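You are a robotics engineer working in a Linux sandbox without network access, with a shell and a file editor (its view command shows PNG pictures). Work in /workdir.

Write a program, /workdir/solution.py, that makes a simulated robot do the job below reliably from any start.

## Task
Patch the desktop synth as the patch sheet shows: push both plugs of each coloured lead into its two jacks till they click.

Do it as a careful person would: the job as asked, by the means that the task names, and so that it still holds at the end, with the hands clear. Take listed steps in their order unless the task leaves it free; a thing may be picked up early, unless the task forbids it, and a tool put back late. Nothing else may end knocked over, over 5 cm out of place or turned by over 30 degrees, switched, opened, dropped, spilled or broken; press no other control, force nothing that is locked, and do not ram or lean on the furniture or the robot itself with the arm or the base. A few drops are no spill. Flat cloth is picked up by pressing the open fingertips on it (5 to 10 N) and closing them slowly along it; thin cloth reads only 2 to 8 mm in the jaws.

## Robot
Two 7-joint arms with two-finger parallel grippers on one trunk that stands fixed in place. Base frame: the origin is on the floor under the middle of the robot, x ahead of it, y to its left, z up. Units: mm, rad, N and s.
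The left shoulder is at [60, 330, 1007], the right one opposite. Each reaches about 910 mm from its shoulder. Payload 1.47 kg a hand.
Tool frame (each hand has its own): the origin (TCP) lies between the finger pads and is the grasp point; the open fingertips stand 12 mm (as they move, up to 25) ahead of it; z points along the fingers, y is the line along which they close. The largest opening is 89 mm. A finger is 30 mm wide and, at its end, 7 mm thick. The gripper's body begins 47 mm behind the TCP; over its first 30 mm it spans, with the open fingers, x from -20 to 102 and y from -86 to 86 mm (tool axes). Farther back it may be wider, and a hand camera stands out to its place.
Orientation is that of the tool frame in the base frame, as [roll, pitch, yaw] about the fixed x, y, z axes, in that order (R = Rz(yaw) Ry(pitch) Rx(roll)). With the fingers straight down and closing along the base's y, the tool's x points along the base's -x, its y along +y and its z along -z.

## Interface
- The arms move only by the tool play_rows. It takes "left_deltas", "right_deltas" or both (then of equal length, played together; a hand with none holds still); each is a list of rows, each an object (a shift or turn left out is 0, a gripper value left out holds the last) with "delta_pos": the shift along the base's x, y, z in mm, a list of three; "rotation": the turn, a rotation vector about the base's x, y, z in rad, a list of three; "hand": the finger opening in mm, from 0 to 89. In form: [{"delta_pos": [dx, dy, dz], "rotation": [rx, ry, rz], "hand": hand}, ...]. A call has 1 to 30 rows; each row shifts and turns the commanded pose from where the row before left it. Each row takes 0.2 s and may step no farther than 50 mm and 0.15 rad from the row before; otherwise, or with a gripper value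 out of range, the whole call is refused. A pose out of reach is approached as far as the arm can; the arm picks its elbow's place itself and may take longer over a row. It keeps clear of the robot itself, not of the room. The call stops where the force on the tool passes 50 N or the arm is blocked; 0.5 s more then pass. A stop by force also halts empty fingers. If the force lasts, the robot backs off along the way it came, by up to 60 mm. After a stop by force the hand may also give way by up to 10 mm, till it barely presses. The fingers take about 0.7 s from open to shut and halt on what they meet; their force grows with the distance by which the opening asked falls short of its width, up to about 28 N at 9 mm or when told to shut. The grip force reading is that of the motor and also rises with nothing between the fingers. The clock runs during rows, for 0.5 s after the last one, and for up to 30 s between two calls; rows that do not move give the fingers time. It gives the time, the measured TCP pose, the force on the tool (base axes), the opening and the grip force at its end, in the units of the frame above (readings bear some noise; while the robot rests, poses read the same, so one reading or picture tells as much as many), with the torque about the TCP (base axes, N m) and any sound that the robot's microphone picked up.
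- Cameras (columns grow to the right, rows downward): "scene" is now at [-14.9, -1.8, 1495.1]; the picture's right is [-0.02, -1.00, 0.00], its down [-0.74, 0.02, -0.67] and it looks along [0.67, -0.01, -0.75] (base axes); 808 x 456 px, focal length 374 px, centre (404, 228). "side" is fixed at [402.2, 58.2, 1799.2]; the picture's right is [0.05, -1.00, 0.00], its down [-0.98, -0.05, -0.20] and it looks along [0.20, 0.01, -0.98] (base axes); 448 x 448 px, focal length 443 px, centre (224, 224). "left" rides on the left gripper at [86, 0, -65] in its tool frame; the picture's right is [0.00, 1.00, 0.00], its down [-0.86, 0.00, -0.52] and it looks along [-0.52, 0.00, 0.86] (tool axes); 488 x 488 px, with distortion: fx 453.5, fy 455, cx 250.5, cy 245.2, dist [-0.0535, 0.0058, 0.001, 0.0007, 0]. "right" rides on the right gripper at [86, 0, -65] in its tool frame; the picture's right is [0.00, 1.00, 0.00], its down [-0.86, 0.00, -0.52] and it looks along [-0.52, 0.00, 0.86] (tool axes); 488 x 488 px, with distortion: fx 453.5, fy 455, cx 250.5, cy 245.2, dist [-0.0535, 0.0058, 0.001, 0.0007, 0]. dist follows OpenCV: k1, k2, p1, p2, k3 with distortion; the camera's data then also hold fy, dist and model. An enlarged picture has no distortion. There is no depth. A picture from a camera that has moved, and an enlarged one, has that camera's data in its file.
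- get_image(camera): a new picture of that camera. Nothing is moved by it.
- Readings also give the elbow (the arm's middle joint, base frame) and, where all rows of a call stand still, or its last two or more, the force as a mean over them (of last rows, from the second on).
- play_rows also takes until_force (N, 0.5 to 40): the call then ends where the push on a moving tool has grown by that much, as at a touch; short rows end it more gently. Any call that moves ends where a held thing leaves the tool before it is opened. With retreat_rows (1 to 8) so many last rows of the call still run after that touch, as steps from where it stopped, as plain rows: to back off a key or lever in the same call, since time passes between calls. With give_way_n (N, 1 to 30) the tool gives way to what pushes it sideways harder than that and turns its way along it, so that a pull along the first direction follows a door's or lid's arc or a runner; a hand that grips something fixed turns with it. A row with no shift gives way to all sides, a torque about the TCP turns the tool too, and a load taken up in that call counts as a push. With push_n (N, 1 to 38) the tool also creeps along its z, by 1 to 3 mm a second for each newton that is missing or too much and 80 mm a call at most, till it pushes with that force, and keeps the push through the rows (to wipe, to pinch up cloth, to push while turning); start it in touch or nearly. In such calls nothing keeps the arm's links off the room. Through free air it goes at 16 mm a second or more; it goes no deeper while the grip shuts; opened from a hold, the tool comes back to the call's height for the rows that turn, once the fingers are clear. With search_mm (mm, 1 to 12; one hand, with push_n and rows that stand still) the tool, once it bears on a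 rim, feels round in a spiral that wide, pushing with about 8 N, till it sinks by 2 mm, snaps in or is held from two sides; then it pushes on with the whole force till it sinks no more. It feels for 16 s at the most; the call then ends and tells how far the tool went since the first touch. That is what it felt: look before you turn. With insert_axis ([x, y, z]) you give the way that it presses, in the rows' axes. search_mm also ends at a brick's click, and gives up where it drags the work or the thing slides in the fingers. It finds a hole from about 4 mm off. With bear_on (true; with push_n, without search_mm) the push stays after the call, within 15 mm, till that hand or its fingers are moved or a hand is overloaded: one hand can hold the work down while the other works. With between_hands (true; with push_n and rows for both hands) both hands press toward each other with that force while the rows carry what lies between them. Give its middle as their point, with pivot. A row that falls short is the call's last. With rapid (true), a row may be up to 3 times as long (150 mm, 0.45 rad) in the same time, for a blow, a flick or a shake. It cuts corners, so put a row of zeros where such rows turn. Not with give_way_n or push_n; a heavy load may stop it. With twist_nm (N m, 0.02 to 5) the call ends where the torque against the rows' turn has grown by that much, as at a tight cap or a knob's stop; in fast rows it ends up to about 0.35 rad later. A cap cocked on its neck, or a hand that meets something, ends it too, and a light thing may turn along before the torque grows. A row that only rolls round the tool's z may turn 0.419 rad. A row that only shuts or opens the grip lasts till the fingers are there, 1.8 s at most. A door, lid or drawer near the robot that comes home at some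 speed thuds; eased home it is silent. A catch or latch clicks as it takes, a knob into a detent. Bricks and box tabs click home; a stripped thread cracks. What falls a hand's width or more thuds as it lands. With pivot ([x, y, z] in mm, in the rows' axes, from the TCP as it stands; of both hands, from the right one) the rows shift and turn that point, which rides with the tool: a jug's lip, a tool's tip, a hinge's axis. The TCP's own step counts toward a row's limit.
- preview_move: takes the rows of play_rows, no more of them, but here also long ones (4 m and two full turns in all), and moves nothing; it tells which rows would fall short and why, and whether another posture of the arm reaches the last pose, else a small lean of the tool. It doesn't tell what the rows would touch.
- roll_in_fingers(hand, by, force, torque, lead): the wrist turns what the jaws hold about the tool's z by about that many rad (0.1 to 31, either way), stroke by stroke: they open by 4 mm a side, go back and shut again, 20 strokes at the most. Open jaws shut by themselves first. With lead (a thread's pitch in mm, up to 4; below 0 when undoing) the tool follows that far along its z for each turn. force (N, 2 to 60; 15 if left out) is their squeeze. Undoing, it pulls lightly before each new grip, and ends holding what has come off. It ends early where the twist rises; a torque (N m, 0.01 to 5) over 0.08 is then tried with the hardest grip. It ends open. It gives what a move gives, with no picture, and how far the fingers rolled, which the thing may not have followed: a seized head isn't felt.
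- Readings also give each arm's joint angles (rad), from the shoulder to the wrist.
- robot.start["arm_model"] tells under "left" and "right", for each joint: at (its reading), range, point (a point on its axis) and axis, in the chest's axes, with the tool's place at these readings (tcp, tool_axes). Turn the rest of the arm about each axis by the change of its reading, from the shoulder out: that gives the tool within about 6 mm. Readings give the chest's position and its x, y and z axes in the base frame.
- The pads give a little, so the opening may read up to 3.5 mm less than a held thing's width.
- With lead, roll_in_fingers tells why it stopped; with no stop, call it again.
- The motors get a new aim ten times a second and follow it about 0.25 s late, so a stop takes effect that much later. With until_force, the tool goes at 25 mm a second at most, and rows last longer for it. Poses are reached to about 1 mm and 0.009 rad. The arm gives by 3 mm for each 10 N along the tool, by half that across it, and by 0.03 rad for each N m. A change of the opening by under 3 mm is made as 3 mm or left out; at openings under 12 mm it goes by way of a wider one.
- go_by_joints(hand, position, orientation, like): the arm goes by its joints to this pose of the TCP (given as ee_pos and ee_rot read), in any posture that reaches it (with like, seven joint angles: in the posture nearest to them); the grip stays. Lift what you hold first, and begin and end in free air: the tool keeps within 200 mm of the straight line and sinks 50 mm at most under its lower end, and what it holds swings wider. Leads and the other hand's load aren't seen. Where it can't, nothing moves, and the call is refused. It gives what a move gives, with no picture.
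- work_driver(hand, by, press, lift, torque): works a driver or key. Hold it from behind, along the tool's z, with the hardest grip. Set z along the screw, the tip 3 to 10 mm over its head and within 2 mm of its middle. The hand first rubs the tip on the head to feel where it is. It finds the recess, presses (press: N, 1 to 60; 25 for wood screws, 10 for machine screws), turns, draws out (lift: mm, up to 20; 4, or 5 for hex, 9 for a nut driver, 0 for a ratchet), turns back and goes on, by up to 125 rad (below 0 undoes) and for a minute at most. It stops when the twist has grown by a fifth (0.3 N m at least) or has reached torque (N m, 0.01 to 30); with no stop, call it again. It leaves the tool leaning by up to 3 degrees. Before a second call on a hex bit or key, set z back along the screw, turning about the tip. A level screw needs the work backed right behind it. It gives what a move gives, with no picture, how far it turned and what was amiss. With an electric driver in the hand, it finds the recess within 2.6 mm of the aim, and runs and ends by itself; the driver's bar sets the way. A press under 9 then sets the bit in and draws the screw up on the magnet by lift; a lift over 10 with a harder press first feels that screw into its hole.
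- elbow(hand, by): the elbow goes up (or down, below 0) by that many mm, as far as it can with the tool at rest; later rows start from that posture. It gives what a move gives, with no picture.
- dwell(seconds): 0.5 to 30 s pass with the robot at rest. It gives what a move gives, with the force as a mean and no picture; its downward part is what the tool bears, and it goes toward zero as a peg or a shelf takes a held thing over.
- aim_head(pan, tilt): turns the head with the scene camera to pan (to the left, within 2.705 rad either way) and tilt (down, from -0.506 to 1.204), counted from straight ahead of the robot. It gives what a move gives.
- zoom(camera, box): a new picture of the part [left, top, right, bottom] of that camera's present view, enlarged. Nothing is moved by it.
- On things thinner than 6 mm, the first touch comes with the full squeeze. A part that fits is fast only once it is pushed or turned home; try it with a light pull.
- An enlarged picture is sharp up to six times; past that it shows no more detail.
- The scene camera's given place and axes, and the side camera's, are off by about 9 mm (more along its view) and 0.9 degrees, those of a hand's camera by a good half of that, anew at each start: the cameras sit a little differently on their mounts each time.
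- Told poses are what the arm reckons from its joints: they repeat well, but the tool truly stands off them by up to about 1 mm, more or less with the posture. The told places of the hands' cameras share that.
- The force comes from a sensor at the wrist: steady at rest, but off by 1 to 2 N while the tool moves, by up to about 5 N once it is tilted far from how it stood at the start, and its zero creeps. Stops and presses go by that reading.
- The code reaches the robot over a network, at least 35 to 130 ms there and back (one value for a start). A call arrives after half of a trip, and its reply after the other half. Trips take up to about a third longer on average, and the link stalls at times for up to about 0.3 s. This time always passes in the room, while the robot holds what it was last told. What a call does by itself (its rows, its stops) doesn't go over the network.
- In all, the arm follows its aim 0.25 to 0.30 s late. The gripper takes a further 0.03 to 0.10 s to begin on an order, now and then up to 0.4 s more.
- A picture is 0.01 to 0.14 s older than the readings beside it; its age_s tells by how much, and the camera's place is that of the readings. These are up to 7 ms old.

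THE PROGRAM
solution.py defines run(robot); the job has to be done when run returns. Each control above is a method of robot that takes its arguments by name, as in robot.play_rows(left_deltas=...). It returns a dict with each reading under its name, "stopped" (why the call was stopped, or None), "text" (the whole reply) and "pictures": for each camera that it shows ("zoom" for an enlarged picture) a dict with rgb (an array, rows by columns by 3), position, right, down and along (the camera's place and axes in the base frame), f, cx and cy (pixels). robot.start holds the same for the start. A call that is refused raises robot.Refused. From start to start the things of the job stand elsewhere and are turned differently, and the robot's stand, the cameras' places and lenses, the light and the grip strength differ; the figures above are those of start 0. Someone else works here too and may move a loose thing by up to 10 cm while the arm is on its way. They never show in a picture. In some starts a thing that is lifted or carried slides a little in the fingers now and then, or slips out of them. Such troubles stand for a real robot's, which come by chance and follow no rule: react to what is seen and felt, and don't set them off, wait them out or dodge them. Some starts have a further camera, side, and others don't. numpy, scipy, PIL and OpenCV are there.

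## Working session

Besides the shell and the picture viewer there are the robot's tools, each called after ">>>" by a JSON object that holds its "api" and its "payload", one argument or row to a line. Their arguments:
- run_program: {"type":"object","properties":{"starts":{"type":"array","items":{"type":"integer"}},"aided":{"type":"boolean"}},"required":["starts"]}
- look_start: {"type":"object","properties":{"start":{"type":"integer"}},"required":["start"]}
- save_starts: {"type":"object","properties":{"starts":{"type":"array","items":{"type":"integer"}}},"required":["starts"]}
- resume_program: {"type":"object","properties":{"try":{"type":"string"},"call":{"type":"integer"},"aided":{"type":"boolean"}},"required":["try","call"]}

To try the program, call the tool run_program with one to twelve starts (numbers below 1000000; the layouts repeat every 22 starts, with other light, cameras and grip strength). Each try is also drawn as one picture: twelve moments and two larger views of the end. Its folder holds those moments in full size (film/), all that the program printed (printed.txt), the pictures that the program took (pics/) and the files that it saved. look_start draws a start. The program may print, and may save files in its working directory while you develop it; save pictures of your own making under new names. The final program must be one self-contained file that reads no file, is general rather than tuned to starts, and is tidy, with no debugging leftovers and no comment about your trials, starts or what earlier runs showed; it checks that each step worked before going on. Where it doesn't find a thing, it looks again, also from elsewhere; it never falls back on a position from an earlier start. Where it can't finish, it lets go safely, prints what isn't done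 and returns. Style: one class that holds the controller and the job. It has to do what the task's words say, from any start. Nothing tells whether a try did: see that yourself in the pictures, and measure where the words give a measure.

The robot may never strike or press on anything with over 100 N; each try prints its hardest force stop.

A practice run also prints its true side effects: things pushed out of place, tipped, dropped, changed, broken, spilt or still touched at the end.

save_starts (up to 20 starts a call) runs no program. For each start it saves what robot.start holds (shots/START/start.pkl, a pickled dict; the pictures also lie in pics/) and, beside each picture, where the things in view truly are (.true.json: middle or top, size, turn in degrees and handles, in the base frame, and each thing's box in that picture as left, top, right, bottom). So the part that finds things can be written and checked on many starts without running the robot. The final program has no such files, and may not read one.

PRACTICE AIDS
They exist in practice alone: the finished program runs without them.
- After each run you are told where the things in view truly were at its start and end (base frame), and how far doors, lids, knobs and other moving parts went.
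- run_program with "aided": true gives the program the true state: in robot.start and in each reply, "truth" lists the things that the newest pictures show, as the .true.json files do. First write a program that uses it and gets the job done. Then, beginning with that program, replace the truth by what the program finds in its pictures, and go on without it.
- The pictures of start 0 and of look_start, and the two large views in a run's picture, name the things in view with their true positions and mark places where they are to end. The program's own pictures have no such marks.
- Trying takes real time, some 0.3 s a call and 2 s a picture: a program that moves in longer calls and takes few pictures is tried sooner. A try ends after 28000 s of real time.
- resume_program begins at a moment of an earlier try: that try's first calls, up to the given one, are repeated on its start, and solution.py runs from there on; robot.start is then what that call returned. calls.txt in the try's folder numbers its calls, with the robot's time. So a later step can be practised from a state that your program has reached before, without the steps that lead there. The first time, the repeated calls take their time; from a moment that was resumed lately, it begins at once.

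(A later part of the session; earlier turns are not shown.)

```bash
cd /workdir && wc -l src/*.py && cat src/a_head.py src/b_see.py
```

```text
  120 src/a_head.py
  167 src/b_see.py
  163 src/c_plug.py
  414 src/d_arm.py
  127 src/e_plan.py
  398 src/f_act.py
  211 src/g_job.py
   10 src/y_dbg.py
   12 src/z_run.py
 1622 total
"""Patches the desktop synth as its patch sheet shows."""
import itertools
from collections import namedtuple

import cv2
import numpy as np
from scipy.optimize import least_squares
from scipy.spatial.distance import cdist
from scipy.spatial.transform import Rotation

UP = np.array([0.0, 0.0, 1.0])
HANDS = ("left", "right")

# Hue range (degrees) and range of saturation of each lead.
COLOURS = {
    "red": (-9, 10, 0.66, 1.01), "orange": (14, 40, 0.66, 1.01), "yellow": (42, 68, 0.48, 1.01),
    "green": (100, 160, 0.33, 1.01), "blue": (198, 238, 0.45, 1.01), "purple": (250, 294, 0.38, 1.01),
    "pink": (-54, -3, 0.22, 0.66),
}

# The synth in its own axes (mm): right, away and up from the middle of its front row.
PITCH, ROW_GAP, SYNTH_HEIGHT = 42.0, 50.0, 58.0
JACKS = np.array([[(k % 8 - 3.5) * PITCH, k // 8 * ROW_GAP, 0.0] for k in range(16)])

# A plug (mm). Its place is its shoulder, where the pin leaves the barrel; its axis points along the pin.
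RADIUS, BARREL, CONE, PIN = 7.0, 30.0, 10.0, 30.0
Plug = namedtuple("Plug", "shoulder axis")

# The hand in its own axes (mm).
FINGER_TIP, FINGER_HALF, OPEN, AJAR = 25.0, 15.0, 89.0, 24.0
CAMERA_EYE = np.array([86.0, 0.0, -65.0])
CAMERA_AXES = np.column_stack([[0, 1, 0], [-0.8567, 0, -0.5158], [-0.5158, 0, 0.8567]])

# A way to take a plug: the tool's pose, the side it comes from, the plug in the tool's axes and the opening.
Grasp = namedtuple("Grasp", "position rotation side held opening")
POOR = 6.0  # grasps that cost this much are a last resort


def unit(v):
    v = np.asarray(v, float)
    return v / np.linalg.norm(v, axis=-1, keepdims=True)


def frame(z, x):
    """The rotation with this z axis and its x axis as near to x as can be."""
    z = unit(z)
    x = unit(x - z * np.dot(x, z))
    return np.column_stack([x, np.cross(z, x), z])


def turn(vector):
    return cv2.Rodrigues(np.asarray(vector, float))[0]


def turn_between(start, end):
    return Rotation.from_matrix(end @ start.T).as_rotvec()


def heading(angle):
    return np.array([np.cos(angle), np.sin(angle), 0.0])


def synth_axes(yaw):
    return np.column_stack([heading(yaw - np.pi / 2), heading(yaw), UP])


def project(view, points):
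    """Pixels and depths of points in a picture."""
    local = (np.asarray(points, float) - view["eye"]) @ view["axes"]
    depth = np.maximum(local[..., 2], 1e-3)
    x, y = local[..., 0] / depth, local[..., 1] / depth
    k1, k2, p1, p2, k3 = view["dist"]
    r2 = np.minimum(x * x + y * y, 2.0)
    gain = 1 + r2 * (k1 + r2 * (k2 + r2 * k3))
    x, y = x * gain + 2 * p1 * x * y + p2 * (r2 + 2 * x * x), y * gain + p1 * (r2 + 2 * y * y) + 2 * p2 * x * y
    return np.stack([view["cx"] + view["f"] * x, view["cy"] + view["fy"] * y], -1), depth


def sample(image, pixels, outside=0.0):
    """The values of a one-channel image at an array of pixels."""
    flat = np.clip(pixels, -1e4, 1e4).astype(np.float32).reshape(-1, 2)
    padded = np.resize(flat, (len(flat) // 512 + 1, 512, 2))
    values = cv2.remap(image, padded, None, cv2.INTER_LINEAR, borderValue=outside)
    return values.ravel()[:len(flat)].reshape(pixels.shape[:-1])


def plane_grid(origin, axes, across, along, step):
    a, b = np.meshgrid(np.arange(across[0], across[1] + step / 2, step), np.arange(along[0], along[1] + step / 2, step))
    return origin + a[..., None] * axes[:, 0] + b[..., None] * axes[:, 1]


class Setback(Exception):
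    """A step did not work out and has to be tried anew."""


class Patcher:
    """Drives the robot and does the job: each lead goes to its front jack first, then to its back jack."""

    def __init__(self, robot):
        self.robot = robot
        self.state = robot.start
        self.models = robot.start["arm_model"]
        self.pan = robot.start["head pan, tilt"][0]
        self.aim = {hand: self.pose(hand) for hand in HANDS}
        self.mounts = {hand: np.zeros(6) for hand in HANDS}
        self.hull = self.tool_hull()
        self.hand = None          # the arm at work; the other one is parked
        self.held = None          # the plug in its fingers, in the tool's axes
        self.synth = None         # [x, y, z, yaw] of the synth's front row
        self.synth_by_hand = {}   # the same as each arm measures it
        self.free_width = (-300.0, 300.0)
        self.patch = {}
        self.loose = {}           # for each colour its loose plugs as last seen
        self.missed = []          # where the fingers lately failed to take a plug
        self.seated = set()       # the jacks with a plug in them
        self.proud = set()        # those of them whose plug is not all the way home
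        self.stuck = set()        # those whose plug did not click under a full push
        self.clicks = 0
        self.sweeps = 0

    # ---- pictures ----

    @staticmethod
    def develop(picture):
        """A picture's camera data with its grey, hue, saturation and value, free of colour cast."""
        rgb = cv2.GaussianBlur(np.asarray(picture["rgb"], np.float32), (0, 0), 0.7) + 1
        top = rgb.max(2)
        neutral = rgb[(rgb.min(2) > 0.72 * top) & (top > 30) & (top < 235)]
        if len(neutral) > 500:
            rgb /= np.median(neutral / neutral.mean(1, keepdims=True), 0)
        hue, saturation, value = cv2.split(cv2.cvtColor(rgb, cv2.COLOR_RGB2HSV))
        axes = np.column_stack([picture["right"], picture["down"], picture["along"]])
        return {"grey": rgb.mean(2), "hue": (hue + 60) % 360 - 60, "saturation": saturation, "value": value,
                "rgb": picture["rgb"],  #dbg
                "eye": np.array(picture["position"], float), "axes": axes, "f": picture["f"],
                "fy": picture.get("fy", picture["f"]), "cx": picture["cx"], "cy": picture["cy"],
                "dist": picture.get("dist", np.zeros(5))}

    @staticmethod
    def remounted(view, mount):
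        """The view with its camera shifted and turned on its mount."""
        return dict(view, eye=view["eye"] + view["axes"] @ mount[:3], axes=view["axes"] @ turn(mount[3:]))

    @staticmethod
    def mask(view, colour):
        if colour not in view:
            low, high, least, most = COLOURS[colour]
            hue, saturation = view["hue"], view["saturation"]
            chroma = saturation * view["value"] * ((hue > low) & (hue < high))
            core = chroma * ((saturation > least) & (saturation < most) & (chroma > 7))
            peak = cv2.dilate(cv2.morphologyEx(core, cv2.MORPH_OPEN, np.ones((2, 2))), np.ones((5, 5)))
            found = (peak > 0) & (chroma > 0.45 * peak)
            view[colour] = cv2.morphologyEx(found.astype(np.float32), cv2.MORPH_CLOSE, np.ones((3, 3)))
        return view[colour]

    # ---- finding the synth ----

    @staticmethod
    def panel_pattern(step):
        """How the synth's top looks from above: light panel, dark strip, knobs, jacks and rim."""
        u, v, _ = np.moveaxis(plane_grid(np.zeros(3), np.eye(3), (-192, 192), (-48, 132), step), -1, 0)
        column = (u % PITCH) - PITCH / 2
        light = (abs(u) < 180) & (v > -35) & ~((abs(u) < 171) & (v > 23) & (v < 64.5))
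        light &= (abs(u) > 168) | ((np.hypot(column, v - 108) > 10) & (np.hypot(column, v) > 6))
        return cv2.GaussianBlur(light.astype(np.float32), (0, 0), 0.8)

    def match_panel(self, view, centre, span, heights, yaws, step):
        """The best fit (score, [x, y, z, yaw]) of the panel's pattern within span of centre."""
        pattern = self.panel_pattern(step)
        shade = cv2.GaussianBlur(np.sqrt(view["grey"]), (0, 0), 0.3 * step * view["f"] / project(view, centre)[1])
        best = (-1.0, None)
        for height in heights:
            sight = centre - view["eye"]
            middle = view["eye"] + sight * (height - view["eye"][2]) / sight[2]
            for yaw in yaws:
                grid = plane_grid(middle, synth_axes(yaw), (-192 - span, 192 + span), (-48 - span, 132 + span), step)
                flat = sample(shade, project(view, grid)[0], float(shade.mean()))
                _, score, _, (column, row) = cv2.minMaxLoc(cv2.matchTemplate(flat, pattern, cv2.TM_CCOEFF_NORMED))
                if score > best[0]:
                    best = (score, np.append(grid[row, column] + synth_axes(yaw) @ [192, 48, 0], yaw))
        return best

    def find_panel(self, view):
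        """The synth's pose anywhere in a wide view, at desk height and facing the robot."""
        along = view["axes"][:, 2]
        centre = view["eye"] + along * (800 - view["eye"][2]) / along[2]
        yaws = np.arctan2(along[1], along[0]) + np.radians(np.arange(-40, 41, 4))
        return self.match_panel(view, centre, 360, (740, 790, 840), yaws, 4.0)

    def refine_panel(self, view, pose, rise):
        yaws = pose[3] + np.radians(np.arange(-3, 3.1, 0.75))
        return self.match_panel(view, pose[:3], 45, pose[2] + rise * np.linspace(-1, 1, 9), yaws, 1.5)

    @staticmethod
    def ring_pattern(row, step):
        radius, shades = ((9, [0, 0.7, 1, 0.3, 1]), (6, [0, 0.7, 0.05, 0.1, 0.05]))[row]
        half = int(radius / step)
        fine = np.arange(-half * 4 - 1.5, half * 4 + 2) * step / 4
        ring = np.float32(shades)[np.digitize(np.hypot(*np.meshgrid(fine, fine)), [3.8, 4.4, 5.6, 7.7])]
        return cv2.GaussianBlur(cv2.resize(ring, (2 * half + 1,) * 2, interpolation=cv2.INTER_AREA), (0, 0), 1.0)

    def find_jacks(self, view, pose, span=16.0, step=0.4):
        """The numbers of the empty jacks in view and their places in the panel's plane."""
        axes = synth_axes(pose[3])
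        grid = plane_grid(pose[:3], axes, (-190, 190), (-40, 90), step)
        flat = sample(view["grey"], project(view, grid)[0])
        flat += np.random.default_rng(0).normal(0, 1, flat.shape).astype(np.float32)
        scores = []
        for row in (0, 1):
            ring = self.ring_pattern(row, step)
            scores.append(np.pad(cv2.matchTemplate(flat, ring, cv2.TM_CCOEFF_NORMED), len(ring) // 2))
        cells = np.rint((JACKS[:, 1::-1] + [40, 190]) / step).astype(int)
        reach = int(span / step)
        votes = [np.clip(cv2.dilate(score, np.ones((9, 9))) - 0.4, 0, 1) for score in scores]
        total = cv2.blur(sum(votes[k // 8][r - reach:r + reach + 1, c - reach:c + reach + 1]
                             for k, (r, c) in enumerate(cells)), (5, 5))
        cells += np.array(np.unravel_index(total.argmax(), total.shape)) - reach
        numbers, places = [], []
        for k, (r, c) in enumerate(cells):
            near = scores[k // 8][r - 9:r + 10, c - 9:c + 10]
            i, j = np.unravel_index(near.argmax(), near.shape)
            if near[i, j] > 0.63 and 0 < i < 18 and 0 < j < 18:
                peak = [0.5 * (a - b) / (a - 2 * m + b - 1e-9) for a, m, b in (near[i, j - 1:j + 2], near[i - 1:i + 2, j])]
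                numbers.append(k)
                places.append(grid[r + i - 9, c + j - 9] + axes[:, :2] @ peak * step)
        return numbers, np.reshape(places, (-1, 3))

    def adjust(self, sightings, pose, mount):
        """The synth's pose and the camera's mount that fit the jacks' pixels in several views best."""
        def misfit(x):
            jacks = x[:3] + JACKS @ synth_axes(x[3]).T
            errors = [project(self.remounted(view, x[4:]), jacks[numbers])[0] - pixels
                      for view, numbers, pixels in sightings]
            return np.concatenate([np.concatenate(errors).ravel(), x[4:7] / 6, x[7:] / 0.012])

        scale = [1, 1, 1, 0.003, 1, 1, 1, 0.003, 0.003, 0.003]
        fit = least_squares(misfit, np.append(pose, mount), x_scale=scale, loss="soft_l1")
        return fit.x[:4], fit.x[4:], np.median(abs(fit.fun))

    # ---- reading the sheet ----

    def read_sheet(self, view, pose):
        """For each colour its front and its back jack, or None if the drawing is not clear."""
        right, away, _ = synth_axes(pose[3]).T
        grid = plane_grid(pose[:3] + 200 * away, np.column_stack([right, unit(UP + 0.2 * away)]), (-300, 300), (40, 380), 0.5)
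        pixels = project(view, grid)[0]
        grey = cv2.GaussianBlur(sample(view["grey"], pixels), (0, 0), 1.5)
        hub = cv2.morphologyEx(grey, cv2.MORPH_BLACKHAT, cv2.getStructuringElement(cv2.MORPH_ELLIPSE, (21, 21)))
        u, v = np.meshgrid(np.arange(-28, 29) / 2, np.arange(-28, 29) / 2)
        radius = np.hypot(u, v)
        zones = [radius < 1.6, (radius > 4) & (radius < 6.5), (radius > 11.5) & (radius < 14)]
        middle, band, beyond = (np.float32(zone) / zone.sum() for zone in zones)
        rings = {}
        for colour in COLOURS:
            value = sample(self.mask(view, colour) * view["value"], pixels)
            cover = cv2.filter2D(np.float32(value > 0), -1, band - beyond)
            dip = 1 - cv2.filter2D(value, -1, middle) / (cv2.filter2D(value, -1, band) + 1)
            score = np.where(cover > 0.65, cover * dip, 0)
            spots = []
            for _ in range(2):
                _, best, _, spot = cv2.minMaxLoc(score)
                cv2.circle(score, spot, 40, 0, -1)
                spots += [spot] * (best > 0.25)
            if len(spots) == 2:
                rings[colour] = sorted(spots, key=lambda spot: spot[1])
        if len(rings) < len(COLOURS):
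            return None
        rows = np.array(list(rings.values()), float).transpose(1, 0, 2)
        columns = []
        for row in rows:
            offsets = row[:, 0] - row[:, 0].min()
            steps = offsets / np.median(np.diff(np.sort(offsets)))
            order = np.argsort(steps)
            gaps = np.diff(steps[order])
            if abs(gaps - np.rint(gaps)).max() > 0.3 or gaps.min() < 0.5:
                return None
            column = np.zeros(len(row), int)
            column[order[1:]] = np.cumsum(np.rint(gaps))
            if column.max() == 6:
                pace = (row[order[-1]] - row[order[0]]) / 6
                spare = sample(hub, np.array([row[order[0]] - pace, row[order[-1]] + pace]))
                column += int(spare[0] > spare[1])
            columns.append(column)
        if np.max(columns) > 7:
            return None
        return {colour: (int(front), 8 + int(back)) for colour, front, back in zip(rings, *columns)}
```

```bash
cd /workdir && cat src/c_plug.py src/e_plan.py
```

```text
    # ---- finding plugs ----

    def likeness(self, view, colour, centres, axes):
        """How well barrels with these middles and axes match the coloured shape in a view, up to 1."""
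        pixel, depth = project(view, centres)
        sight = unit(centres - view["eye"])
        flat = project(view, centres + axes)[0] - pixel + 1e-6
        along = unit(flat)
        across = along[..., ::-1] * [1, -1]
        cosine = abs((sight * axes).sum(-1))[..., None]
        sine = np.sqrt(1 - np.minimum(cosine, 1) ** 2)
        # Probes: weight, length seen from the side, length seen end on, fixed length, sideways offset.
        probes = np.array([(1, 15 * t, 5 * t, -2 * t, w) for t in (-1, -0.5, 0, 0.5, 1) for w in (-5, 0, 5)]
                          + [(-1, 15 * t, 0, 0, w) for t in (-1, -0.5, 0, 0.5, 1) for w in (-9.5, 9.5)]
                          + [(-1, 15, 5, 2.5, w) for w in (-5, 5)] + [(-1, -15, -2.5, -3, w) for w in (-6.5, 6.5)]
                          + [(-2, 15, 7, gap, 0) for gap in (2.5, 7, 13)]
                          + [(2, -15, -7, -2.5, 0), (2, -24, -3, -2, 0), (1, -30, -3, -2, 0)])
        weight, side, end, fixed, offset = probes.T
        spots = (sine * side + cosine * end + fixed)[..., None] * along[..., None, :] + offset[:, None] * across[..., None, :]
        scale = view["f"] / depth * np.sqrt(np.linalg.norm(centres - view["eye"], axis=-1) / depth)
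        seen = sample(self.mask(view, colour), pixel[..., None, :] + spots * scale[..., None, None])
        return seen @ weight / weight[weight > 0].sum()

    def guess_plugs(self, views, colour, points, directions):
        """Rough (score, plug) pairs, best first, with barrels at some of the points."""
        thickness = np.full(len(points), RADIUS)
        for view in views:
            pixels, depth = project(view, points)
            inner = cv2.distanceTransform(self.mask(view, colour).astype(np.uint8), cv2.DIST_L2, 3)
            girth = sample(inner, pixels) * depth / view["f"]
            thickness = np.minimum(thickness, np.where(girth > 11, 0, girth))
        order = np.argsort(-thickness)[:np.count_nonzero(thickness > 3.2)]
        seeds = []
        while len(order) and len(seeds) < 60:
            seeds.append(points[order[0]])
            order = order[np.linalg.norm(points[order] - seeds[-1], axis=1) > 5.5]
        guesses = []
        for seed in seeds:
            centres = seed + np.array([-3.0, 0, 3])[:, None, None] * directions
            axes = np.broadcast_to(directions, centres.shape)
            scores = np.mean([self.likeness(view, colour, centres, axes) for view in views], 0)
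            best = np.unravel_index(scores.argmax(), scores.shape)
            guesses.append((scores[best], Plug(centres[best] + axes[best] * BARREL / 2, axes[best])))
        return self.distinct(guesses, 0.4)

    @staticmethod
    def spine(plug, start=-BARREL - CONE, end=PIN):
        """Points along a plug's axis."""
        return plug.shoulder + np.arange(start, end + 0.1, 2.5)[:, None] * plug.axis

    def distinct(self, guesses, least):
        """The guesses that score at least that and do not run through a better one."""
        kept = []
        for score, plug in sorted(guesses, key=lambda guess: -guess[0]):
            body = self.spine(plug, -BARREL, 0)
            if score > least and all(cdist(body, self.spine(other, end=0)).min() > 9 for _, other in kept):
                kept.append((score, plug))
        return kept

    @staticmethod
    def outline(eye, plug):
        """Points on the edge of a plug's coloured part as seen from eye, and the way outward at each."""
        shoulder, axis = plug
        height = (eye - shoulder) @ axis
        toward = eye - shoulder - axis * height
        distance = np.linalg.norm(toward) + 1e-6
        toward = toward / distance
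        side = np.cross(axis, toward)
        points, normals = [], []
        flanks = [(s, RADIUS) for s in np.linspace(2 - BARREL, -2, 7)] + [(-BARREL - 4.5, 3.7), (-BARREL - 7.5, 3.3)]
        for station, radius in flanks:
            lean = min(radius / distance, 1)
            for sign in (-1, 1):
                points.append((station, radius * lean, sign * radius * np.sqrt(1 - lean ** 2)))
                normals.append((0, 0, sign))
        for station, out, offsets in ((0, 1, (4.2, 5, 5.8)), (-BARREL, -1, (5.3, 6))):
            rim = -1 if (height - station) * out > 0 else 1
            for offset in offsets + tuple(-o for o in offsets):
                depth = np.sqrt(RADIUS ** 2 - offset ** 2)
                slant = abs(height - station) / distance * offset / depth
                points.append((station, rim * depth, offset))
                normals.append(unit([out * np.hypot(height - station, distance) / distance, 0, slant * 0.7]))
        basis = np.array([axis, toward, side])
        return shoulder + np.array(points) @ basis, np.array(normals) @ basis

    def edges(self, view, colour, plug, reach):
        """Where the colour ends near each point of the outline: pixels, outward ways and weights."""
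        points, normals = self.outline(view["eye"], plug)
        pixels, depth = project(view, points)
        scale = view["f"] / depth.mean()
        out = unit(project(view, points + normals)[0] - pixels + 1e-9)
        steps = np.linspace(-reach - 1, reach + 1, 33)
        widths = np.linspace(-0.4, 0.4, 3)
        spots = steps[:, None, None] * out[:, None, None] + widths[:, None] * (out[:, ::-1] * [1, -1])[:, None, None]
        spots = pixels[:, None, None] + spots * scale
        inside = sample(self.mask(view, colour), spots).mean(2)
        chroma = sample(view["saturation"] * view["value"], spots).mean(2)
        gain = np.cumsum(inside - 0.5, 1)
        rough = gain.argmax(1)
        weight = np.clip((gain.max(1) * 2 - gain[:, -1]) / 4 - 3, 0, 1) * (rough > 2) * (rough < 30)
        fall = np.maximum(-np.gradient(chroma, axis=1), 0) ** 2
        fall *= abs(steps - steps[rough, None]) < max(1.6 / scale, 0.5)
        found = (fall @ steps + 1e-3 * steps[rough]) / (fall.sum(1) + 1e-3)
        return pixels + out * found[:, None] * scale, out / scale, weight

    def fit_plug(self, views, colour, plug, prior=None):
        """The plug moved until its outline lies on the colour's edges in all views."""
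        for reach in (3.5, 2.5, 1.5, 1.0):
            marks = [self.edges(view, colour, plug, reach) for view in views]
            middle, start = plug.shoulder - plug.axis * BARREL / 2, plug.axis
            sideways = frame(start, np.array([0.31, 0.53, 0.79]))[:, :2]

            def moved(x):
                axis = unit(start + sideways @ x[3:] / BARREL)
                return Plug(middle + x[:3] + axis * BARREL / 2, axis)

            def misfit(x):
                errors = [x * 0.15] + ([prior(moved(x))] if prior else [])
                for view, (pixels, out, weight) in zip(views, marks):
                    off = ((project(view, self.outline(view["eye"], moved(x))[0])[0] - pixels) * out).sum(1) / (0.15 * reach)
                    errors.append(weight * off / (1 + off * off) ** 0.25)
                return np.concatenate(errors)

            x = np.zeros(5)
            for _ in range(3):
                error = misfit(x)
                slopes = np.array([misfit(x + d) - error for d in np.eye(5) * 1e-3]).T / 1e-3
                x -= 0.8 * np.linalg.lstsq(slopes, error, rcond=None)[0]
            plug = moved(x)
        middle = plug.shoulder - plug.axis * BARREL / 2
        return np.mean([self.likeness(view, colour, middle, plug.axis) for view in views]), plug

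    def find_plugs(self, views, colour, centre, span):
        """The (score, plug) pairs of one colour round centre that are not seated, in any attitude, best first."""
        across, heights = np.arange(-span, span + 1, 3.0), self.table + np.arange(7, 140, 3.0)
        points = np.stack(np.meshgrid(centre[0] + across, centre[1] + across, heights), -1).reshape(-1, 3)
        for view in views:
            points = points[sample(self.mask(view, colour), project(view, points)[0]) > 0.5]
        points = points[self.distances(points, self.solids()) > 2.5]
        rise = np.linspace(-1, 1, 260)
        angle = np.arange(len(rise)) * np.pi * (3 - np.sqrt(5))
        directions = np.column_stack([np.cos(angle) * np.sqrt(1 - rise ** 2), np.sin(angle) * np.sqrt(1 - rise ** 2), rise])
        guesses = self.guess_plugs(views, colour, points, directions)[:5]
        fits = [self.fit_resting(views, colour, plug) for _, plug in guesses]
        return self.distinct([(score, plug) for score, plug in fits if self.spine(plug)[:, 2].min() > self.table - 3
                              and self.distances(self.spine(plug, -BARREL, -8), self.solids()).min() > 2.5], 0.6)

    def fit_resting(self, views, colour, plug):
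        """As fit_plug, knowing that a barrel that touches the table all along lies level."""
        score, plug = self.fit_plug(views, colour, plug)
        if (plug.shoulder - plug.axis * BARREL / 2)[2] < self.table + RADIUS + 2 and abs(plug.axis[2]) < 0.2:
            return self.fit_plug(views, colour, plug, lambda level: level.axis[2:] * 600)
        return score, plug


    def fit_standing(self, views, colour, jack):
        """The (score, plug) that stands upright in a jack, at whatever height."""
        foot = self.place(JACKS[jack])
        middles = foot + np.arange(-2, 22, 2.0)[:, None] * UP + UP * BARREL / 2
        scores = np.mean([self.likeness(view, colour, middles, np.broadcast_to(-UP, middles.shape)) for view in views], 0)
        plug = Plug(middles[scores.argmax()] - UP * BARREL / 2, -UP)
        return self.fit_plug(views, colour, plug, lambda fit: np.append((fit.shoulder - foot)[:2] * 2, fit.axis[:2] * 150))

    # ---- planning a grasp ----

    @staticmethod
    def grasp(plug, side, slant, gap, depth, flipped=False):
        """The grasp from one side with the fingers at slant (degrees) to the plug, the camera at its cord end.

        The fingertips end gap short of the shoulder and reach depth past the plug's axis.
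        """
        sine, cosine = np.sin(np.radians(slant)), np.cos(np.radians(slant))
        rotation = frame(plug.axis * cosine - side * sine, (-plug.axis * sine - side * cosine) * (-1 if flipped else 1))
        position = (plug.shoulder - plug.axis * (gap + FINGER_HALF * sine + FINGER_TIP * cosine)
                    + side * (FINGER_HALF * abs(cosine) + FINGER_TIP * sine - depth))
        return Grasp(position, rotation, side, Plug((plug.shoulder - position) @ rotation, plug.axis @ rotation), AJAR)

    @staticmethod
    def contact(held):
        """The length of barrel that lies between the pads."""
        x, _, z = (held.shoulder - np.arange(0.25, BARREL, 0.5)[:, None] * held.axis).T
        return 0.5 * np.count_nonzero((abs(x) < FINGER_HALF) & (z < FINGER_TIP) & (z > -12))

    @staticmethod
    def holding(held, shoulder, axis, side):
        """The tool pose that puts the held plug at this place, with the hand on this side of it."""
        rotation = frame(axis, side) @ frame(held.axis, -UP).T
        return shoulder - rotation @ held.shoulder, rotation

    def upright(self, held, jack, height, bearing):
        """The tool pose, pointing along bearing, that holds the shoulder at this height over a jack."""
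        return self.holding(held, self.place(JACKS[jack]) + UP * height, -UP, -heading(bearing))

    def bearing(self, hand, jack):
        """The direction in which the hand best points at a jack."""
        reach = self.place(JACKS[jack]) - self.shoulder(hand)
        return (np.arctan2(reach[1], reach[0]) + self.synth[3]) / 2

    def insertion(self, hand, held, jack):
        """The cheapest (cost, bearing) at which the held plug can be set into a jack, or None."""
        natural = self.bearing(hand, jack)
        options = []
        for offset in np.radians([0, -12, 12, -25, 25, -40, 40, -55, 55]):
            room = self.room(*self.upright(held, jack, 16, natural + offset))
            if room > 1.5:
                options.append((abs(offset) * 3 + max(0, 8 - room) * 0.3, natural + offset))
        best = (np.inf, None)
        for cost, bearing in sorted(options):
            if cost < best[0]:
                cost += max(self.strain(hand, *self.upright(held, jack, height, bearing)) for height in (12, 80))
                best = min(best, (cost, bearing), key=lambda option: option[0])
        return best if best[0] < np.inf else None

    def clutter(self, views, grasp):
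        """The share of the fingertips' room that every view shows taken by some lead."""
        tips = np.array([(x, sign * (grasp.opening / 2 + y), z) for x in range(-15, 16, 5) for y in (0, 2.5, 5, 7.5, 9.5)
                         for sign in (-1, 1) for z in (FINGER_TIP, FINGER_TIP - 5)])
        points = grasp.position + tips @ grasp.rotation.T
        for view in views:
            if "leads" not in view:
                view["leads"] = np.max([self.mask(view, colour) for colour in COLOURS], 0)
        return np.min([sample(view["leads"], project(view, points)[0]) for view in views], 0).mean() if views else 0

    def grasps(self, plug, slants, gaps, flips, views):
        """The (cost, grasp) pairs that keep the hand clear of everything, cheapest first."""
        level = abs(plug.axis[2]) < 0.1
        top = frame(plug.axis, UP if abs(plug.axis[2]) < 0.97 else -heading(self.synth[3]))
        found = []
        for roll in np.radians([0, -7, 7] if level else [0, -15, 15, -30, 30, -50, 50, -70, 70, -90, 90, -120, 120, -150, 150, 180]):
            side = top[:, 0] * np.cos(roll) + top[:, 1] * np.sin(roll)
            for slant, gap, flipped in itertools.product(slants, gaps, flips):
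                for depth in (16, 12, 9, 6.7, 5.5, 4):
                    grasp = self.grasp(plug, side, slant, gap, depth, flipped)
                    rooms = self.clearances(grasp.position + self.hull @ grasp.rotation.T)
                    if rooms[:8].min() > (-1 if level else 2) and rooms[8:].min() > 3:
                        break
                else:
                    continue
                thin = not -20 < gap < BARREL
                contact = 10 if thin else self.contact(grasp.held)
                if contact < 8 or any(self.room(grasp.position + side * back, grasp.rotation) < 4 for back in (20, 45)):
                    continue
                choices = [grasp._replace(opening=opening) for opening in ((16.0, 12.0) if thin else (AJAR, 19.0))]
                shares = [self.clutter(views, choice) for choice in choices]
                narrow = int(shares[1] + 0.01 < shares[0])
                missed = any(np.linalg.norm(grasp.position - place) < 7 for place in self.missed)
                cost = (0.35 * max(0, 15 - contact) + 0.6 * max(0, 5.5 - depth) + 0.5 * (gap < 3) + abs(roll) + flipped
                        + 0.25 * max(0, 10 - rooms[24:].min()) + 45 * shares[narrow] + 0.3 * narrow + POOR * missed)
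                found.append((cost, choices[narrow]))
        return sorted(found, key=lambda option: option[0])

    def can_take(self, hand, grasp):
        return all(self.reaches(hand, grasp.position + grasp.side * back, grasp.rotation) for back in (0, 50))

    def twists(self, plugs, grasp, jack):
        """Whether this grasp leaves the lead's other end on the side away from its jack, which kinks the cord."""
        partners = dict(self.patch.values())
        if jack not in partners or len(plugs) != 2:
            return False
        aside = (np.mean([plug.shoulder for plug in plugs], 0) - grasp.position) @ grasp.rotation[:, 1]
        return aside * (JACKS[partners[jack]] - JACKS[jack])[0] < 0

    def plan_insertion(self, hand, plugs, jack, views=()):
        """The best (cost, plug, grasp) with which this arm can take one of the plugs to the jack, or None."""
        best, insertions = None, {}
        slants = (42, 50, 57, 65) if jack >= 8 else (50, 57, 65, 72, 79)
        for plug in plugs:
            for cost, grasp in self.grasps(plug, slants, (4, -1, -6), (False,), views)[:60]:
                if cost >= POOR or (best is not None and cost >= best[0]):
                    break
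                key = tuple(np.round(grasp.held.shoulder, 1))
                if key not in insertions:
                    insertions[key] = self.insertion(hand, grasp.held, jack)
                if insertions[key]:
                    cost += insertions[key][0] + 3 * self.twists(plugs, grasp, jack)
                    if (best is None or cost < best[0]) and self.can_take(hand, grasp):
                        best = (cost, plug, grasp)
        return best

    def plan_shift(self, hand, plugs, views=()):
        """The best (cost, plug, grasp) with which this arm can take one of the plugs at all, if need be by cord or pin."""
        options = []
        for plug in plugs:
            options += [(cost, plug, grasp) for cost, grasp in
                        self.grasps(plug, (90, 78, 102, 65, 115, 50, 130), (4, -1, -8, 12), (False, True), views)[:80]]
            options += [(cost + 1, plug, grasp) for cost, grasp in
                        self.grasps(plug, (90, 75, 105), (36, 46, -33), (False, True), views)[:60]]
        options.sort(key=lambda option: option[0])
        return next((option for option in options if self.can_take(hand, option[2])), None)
```

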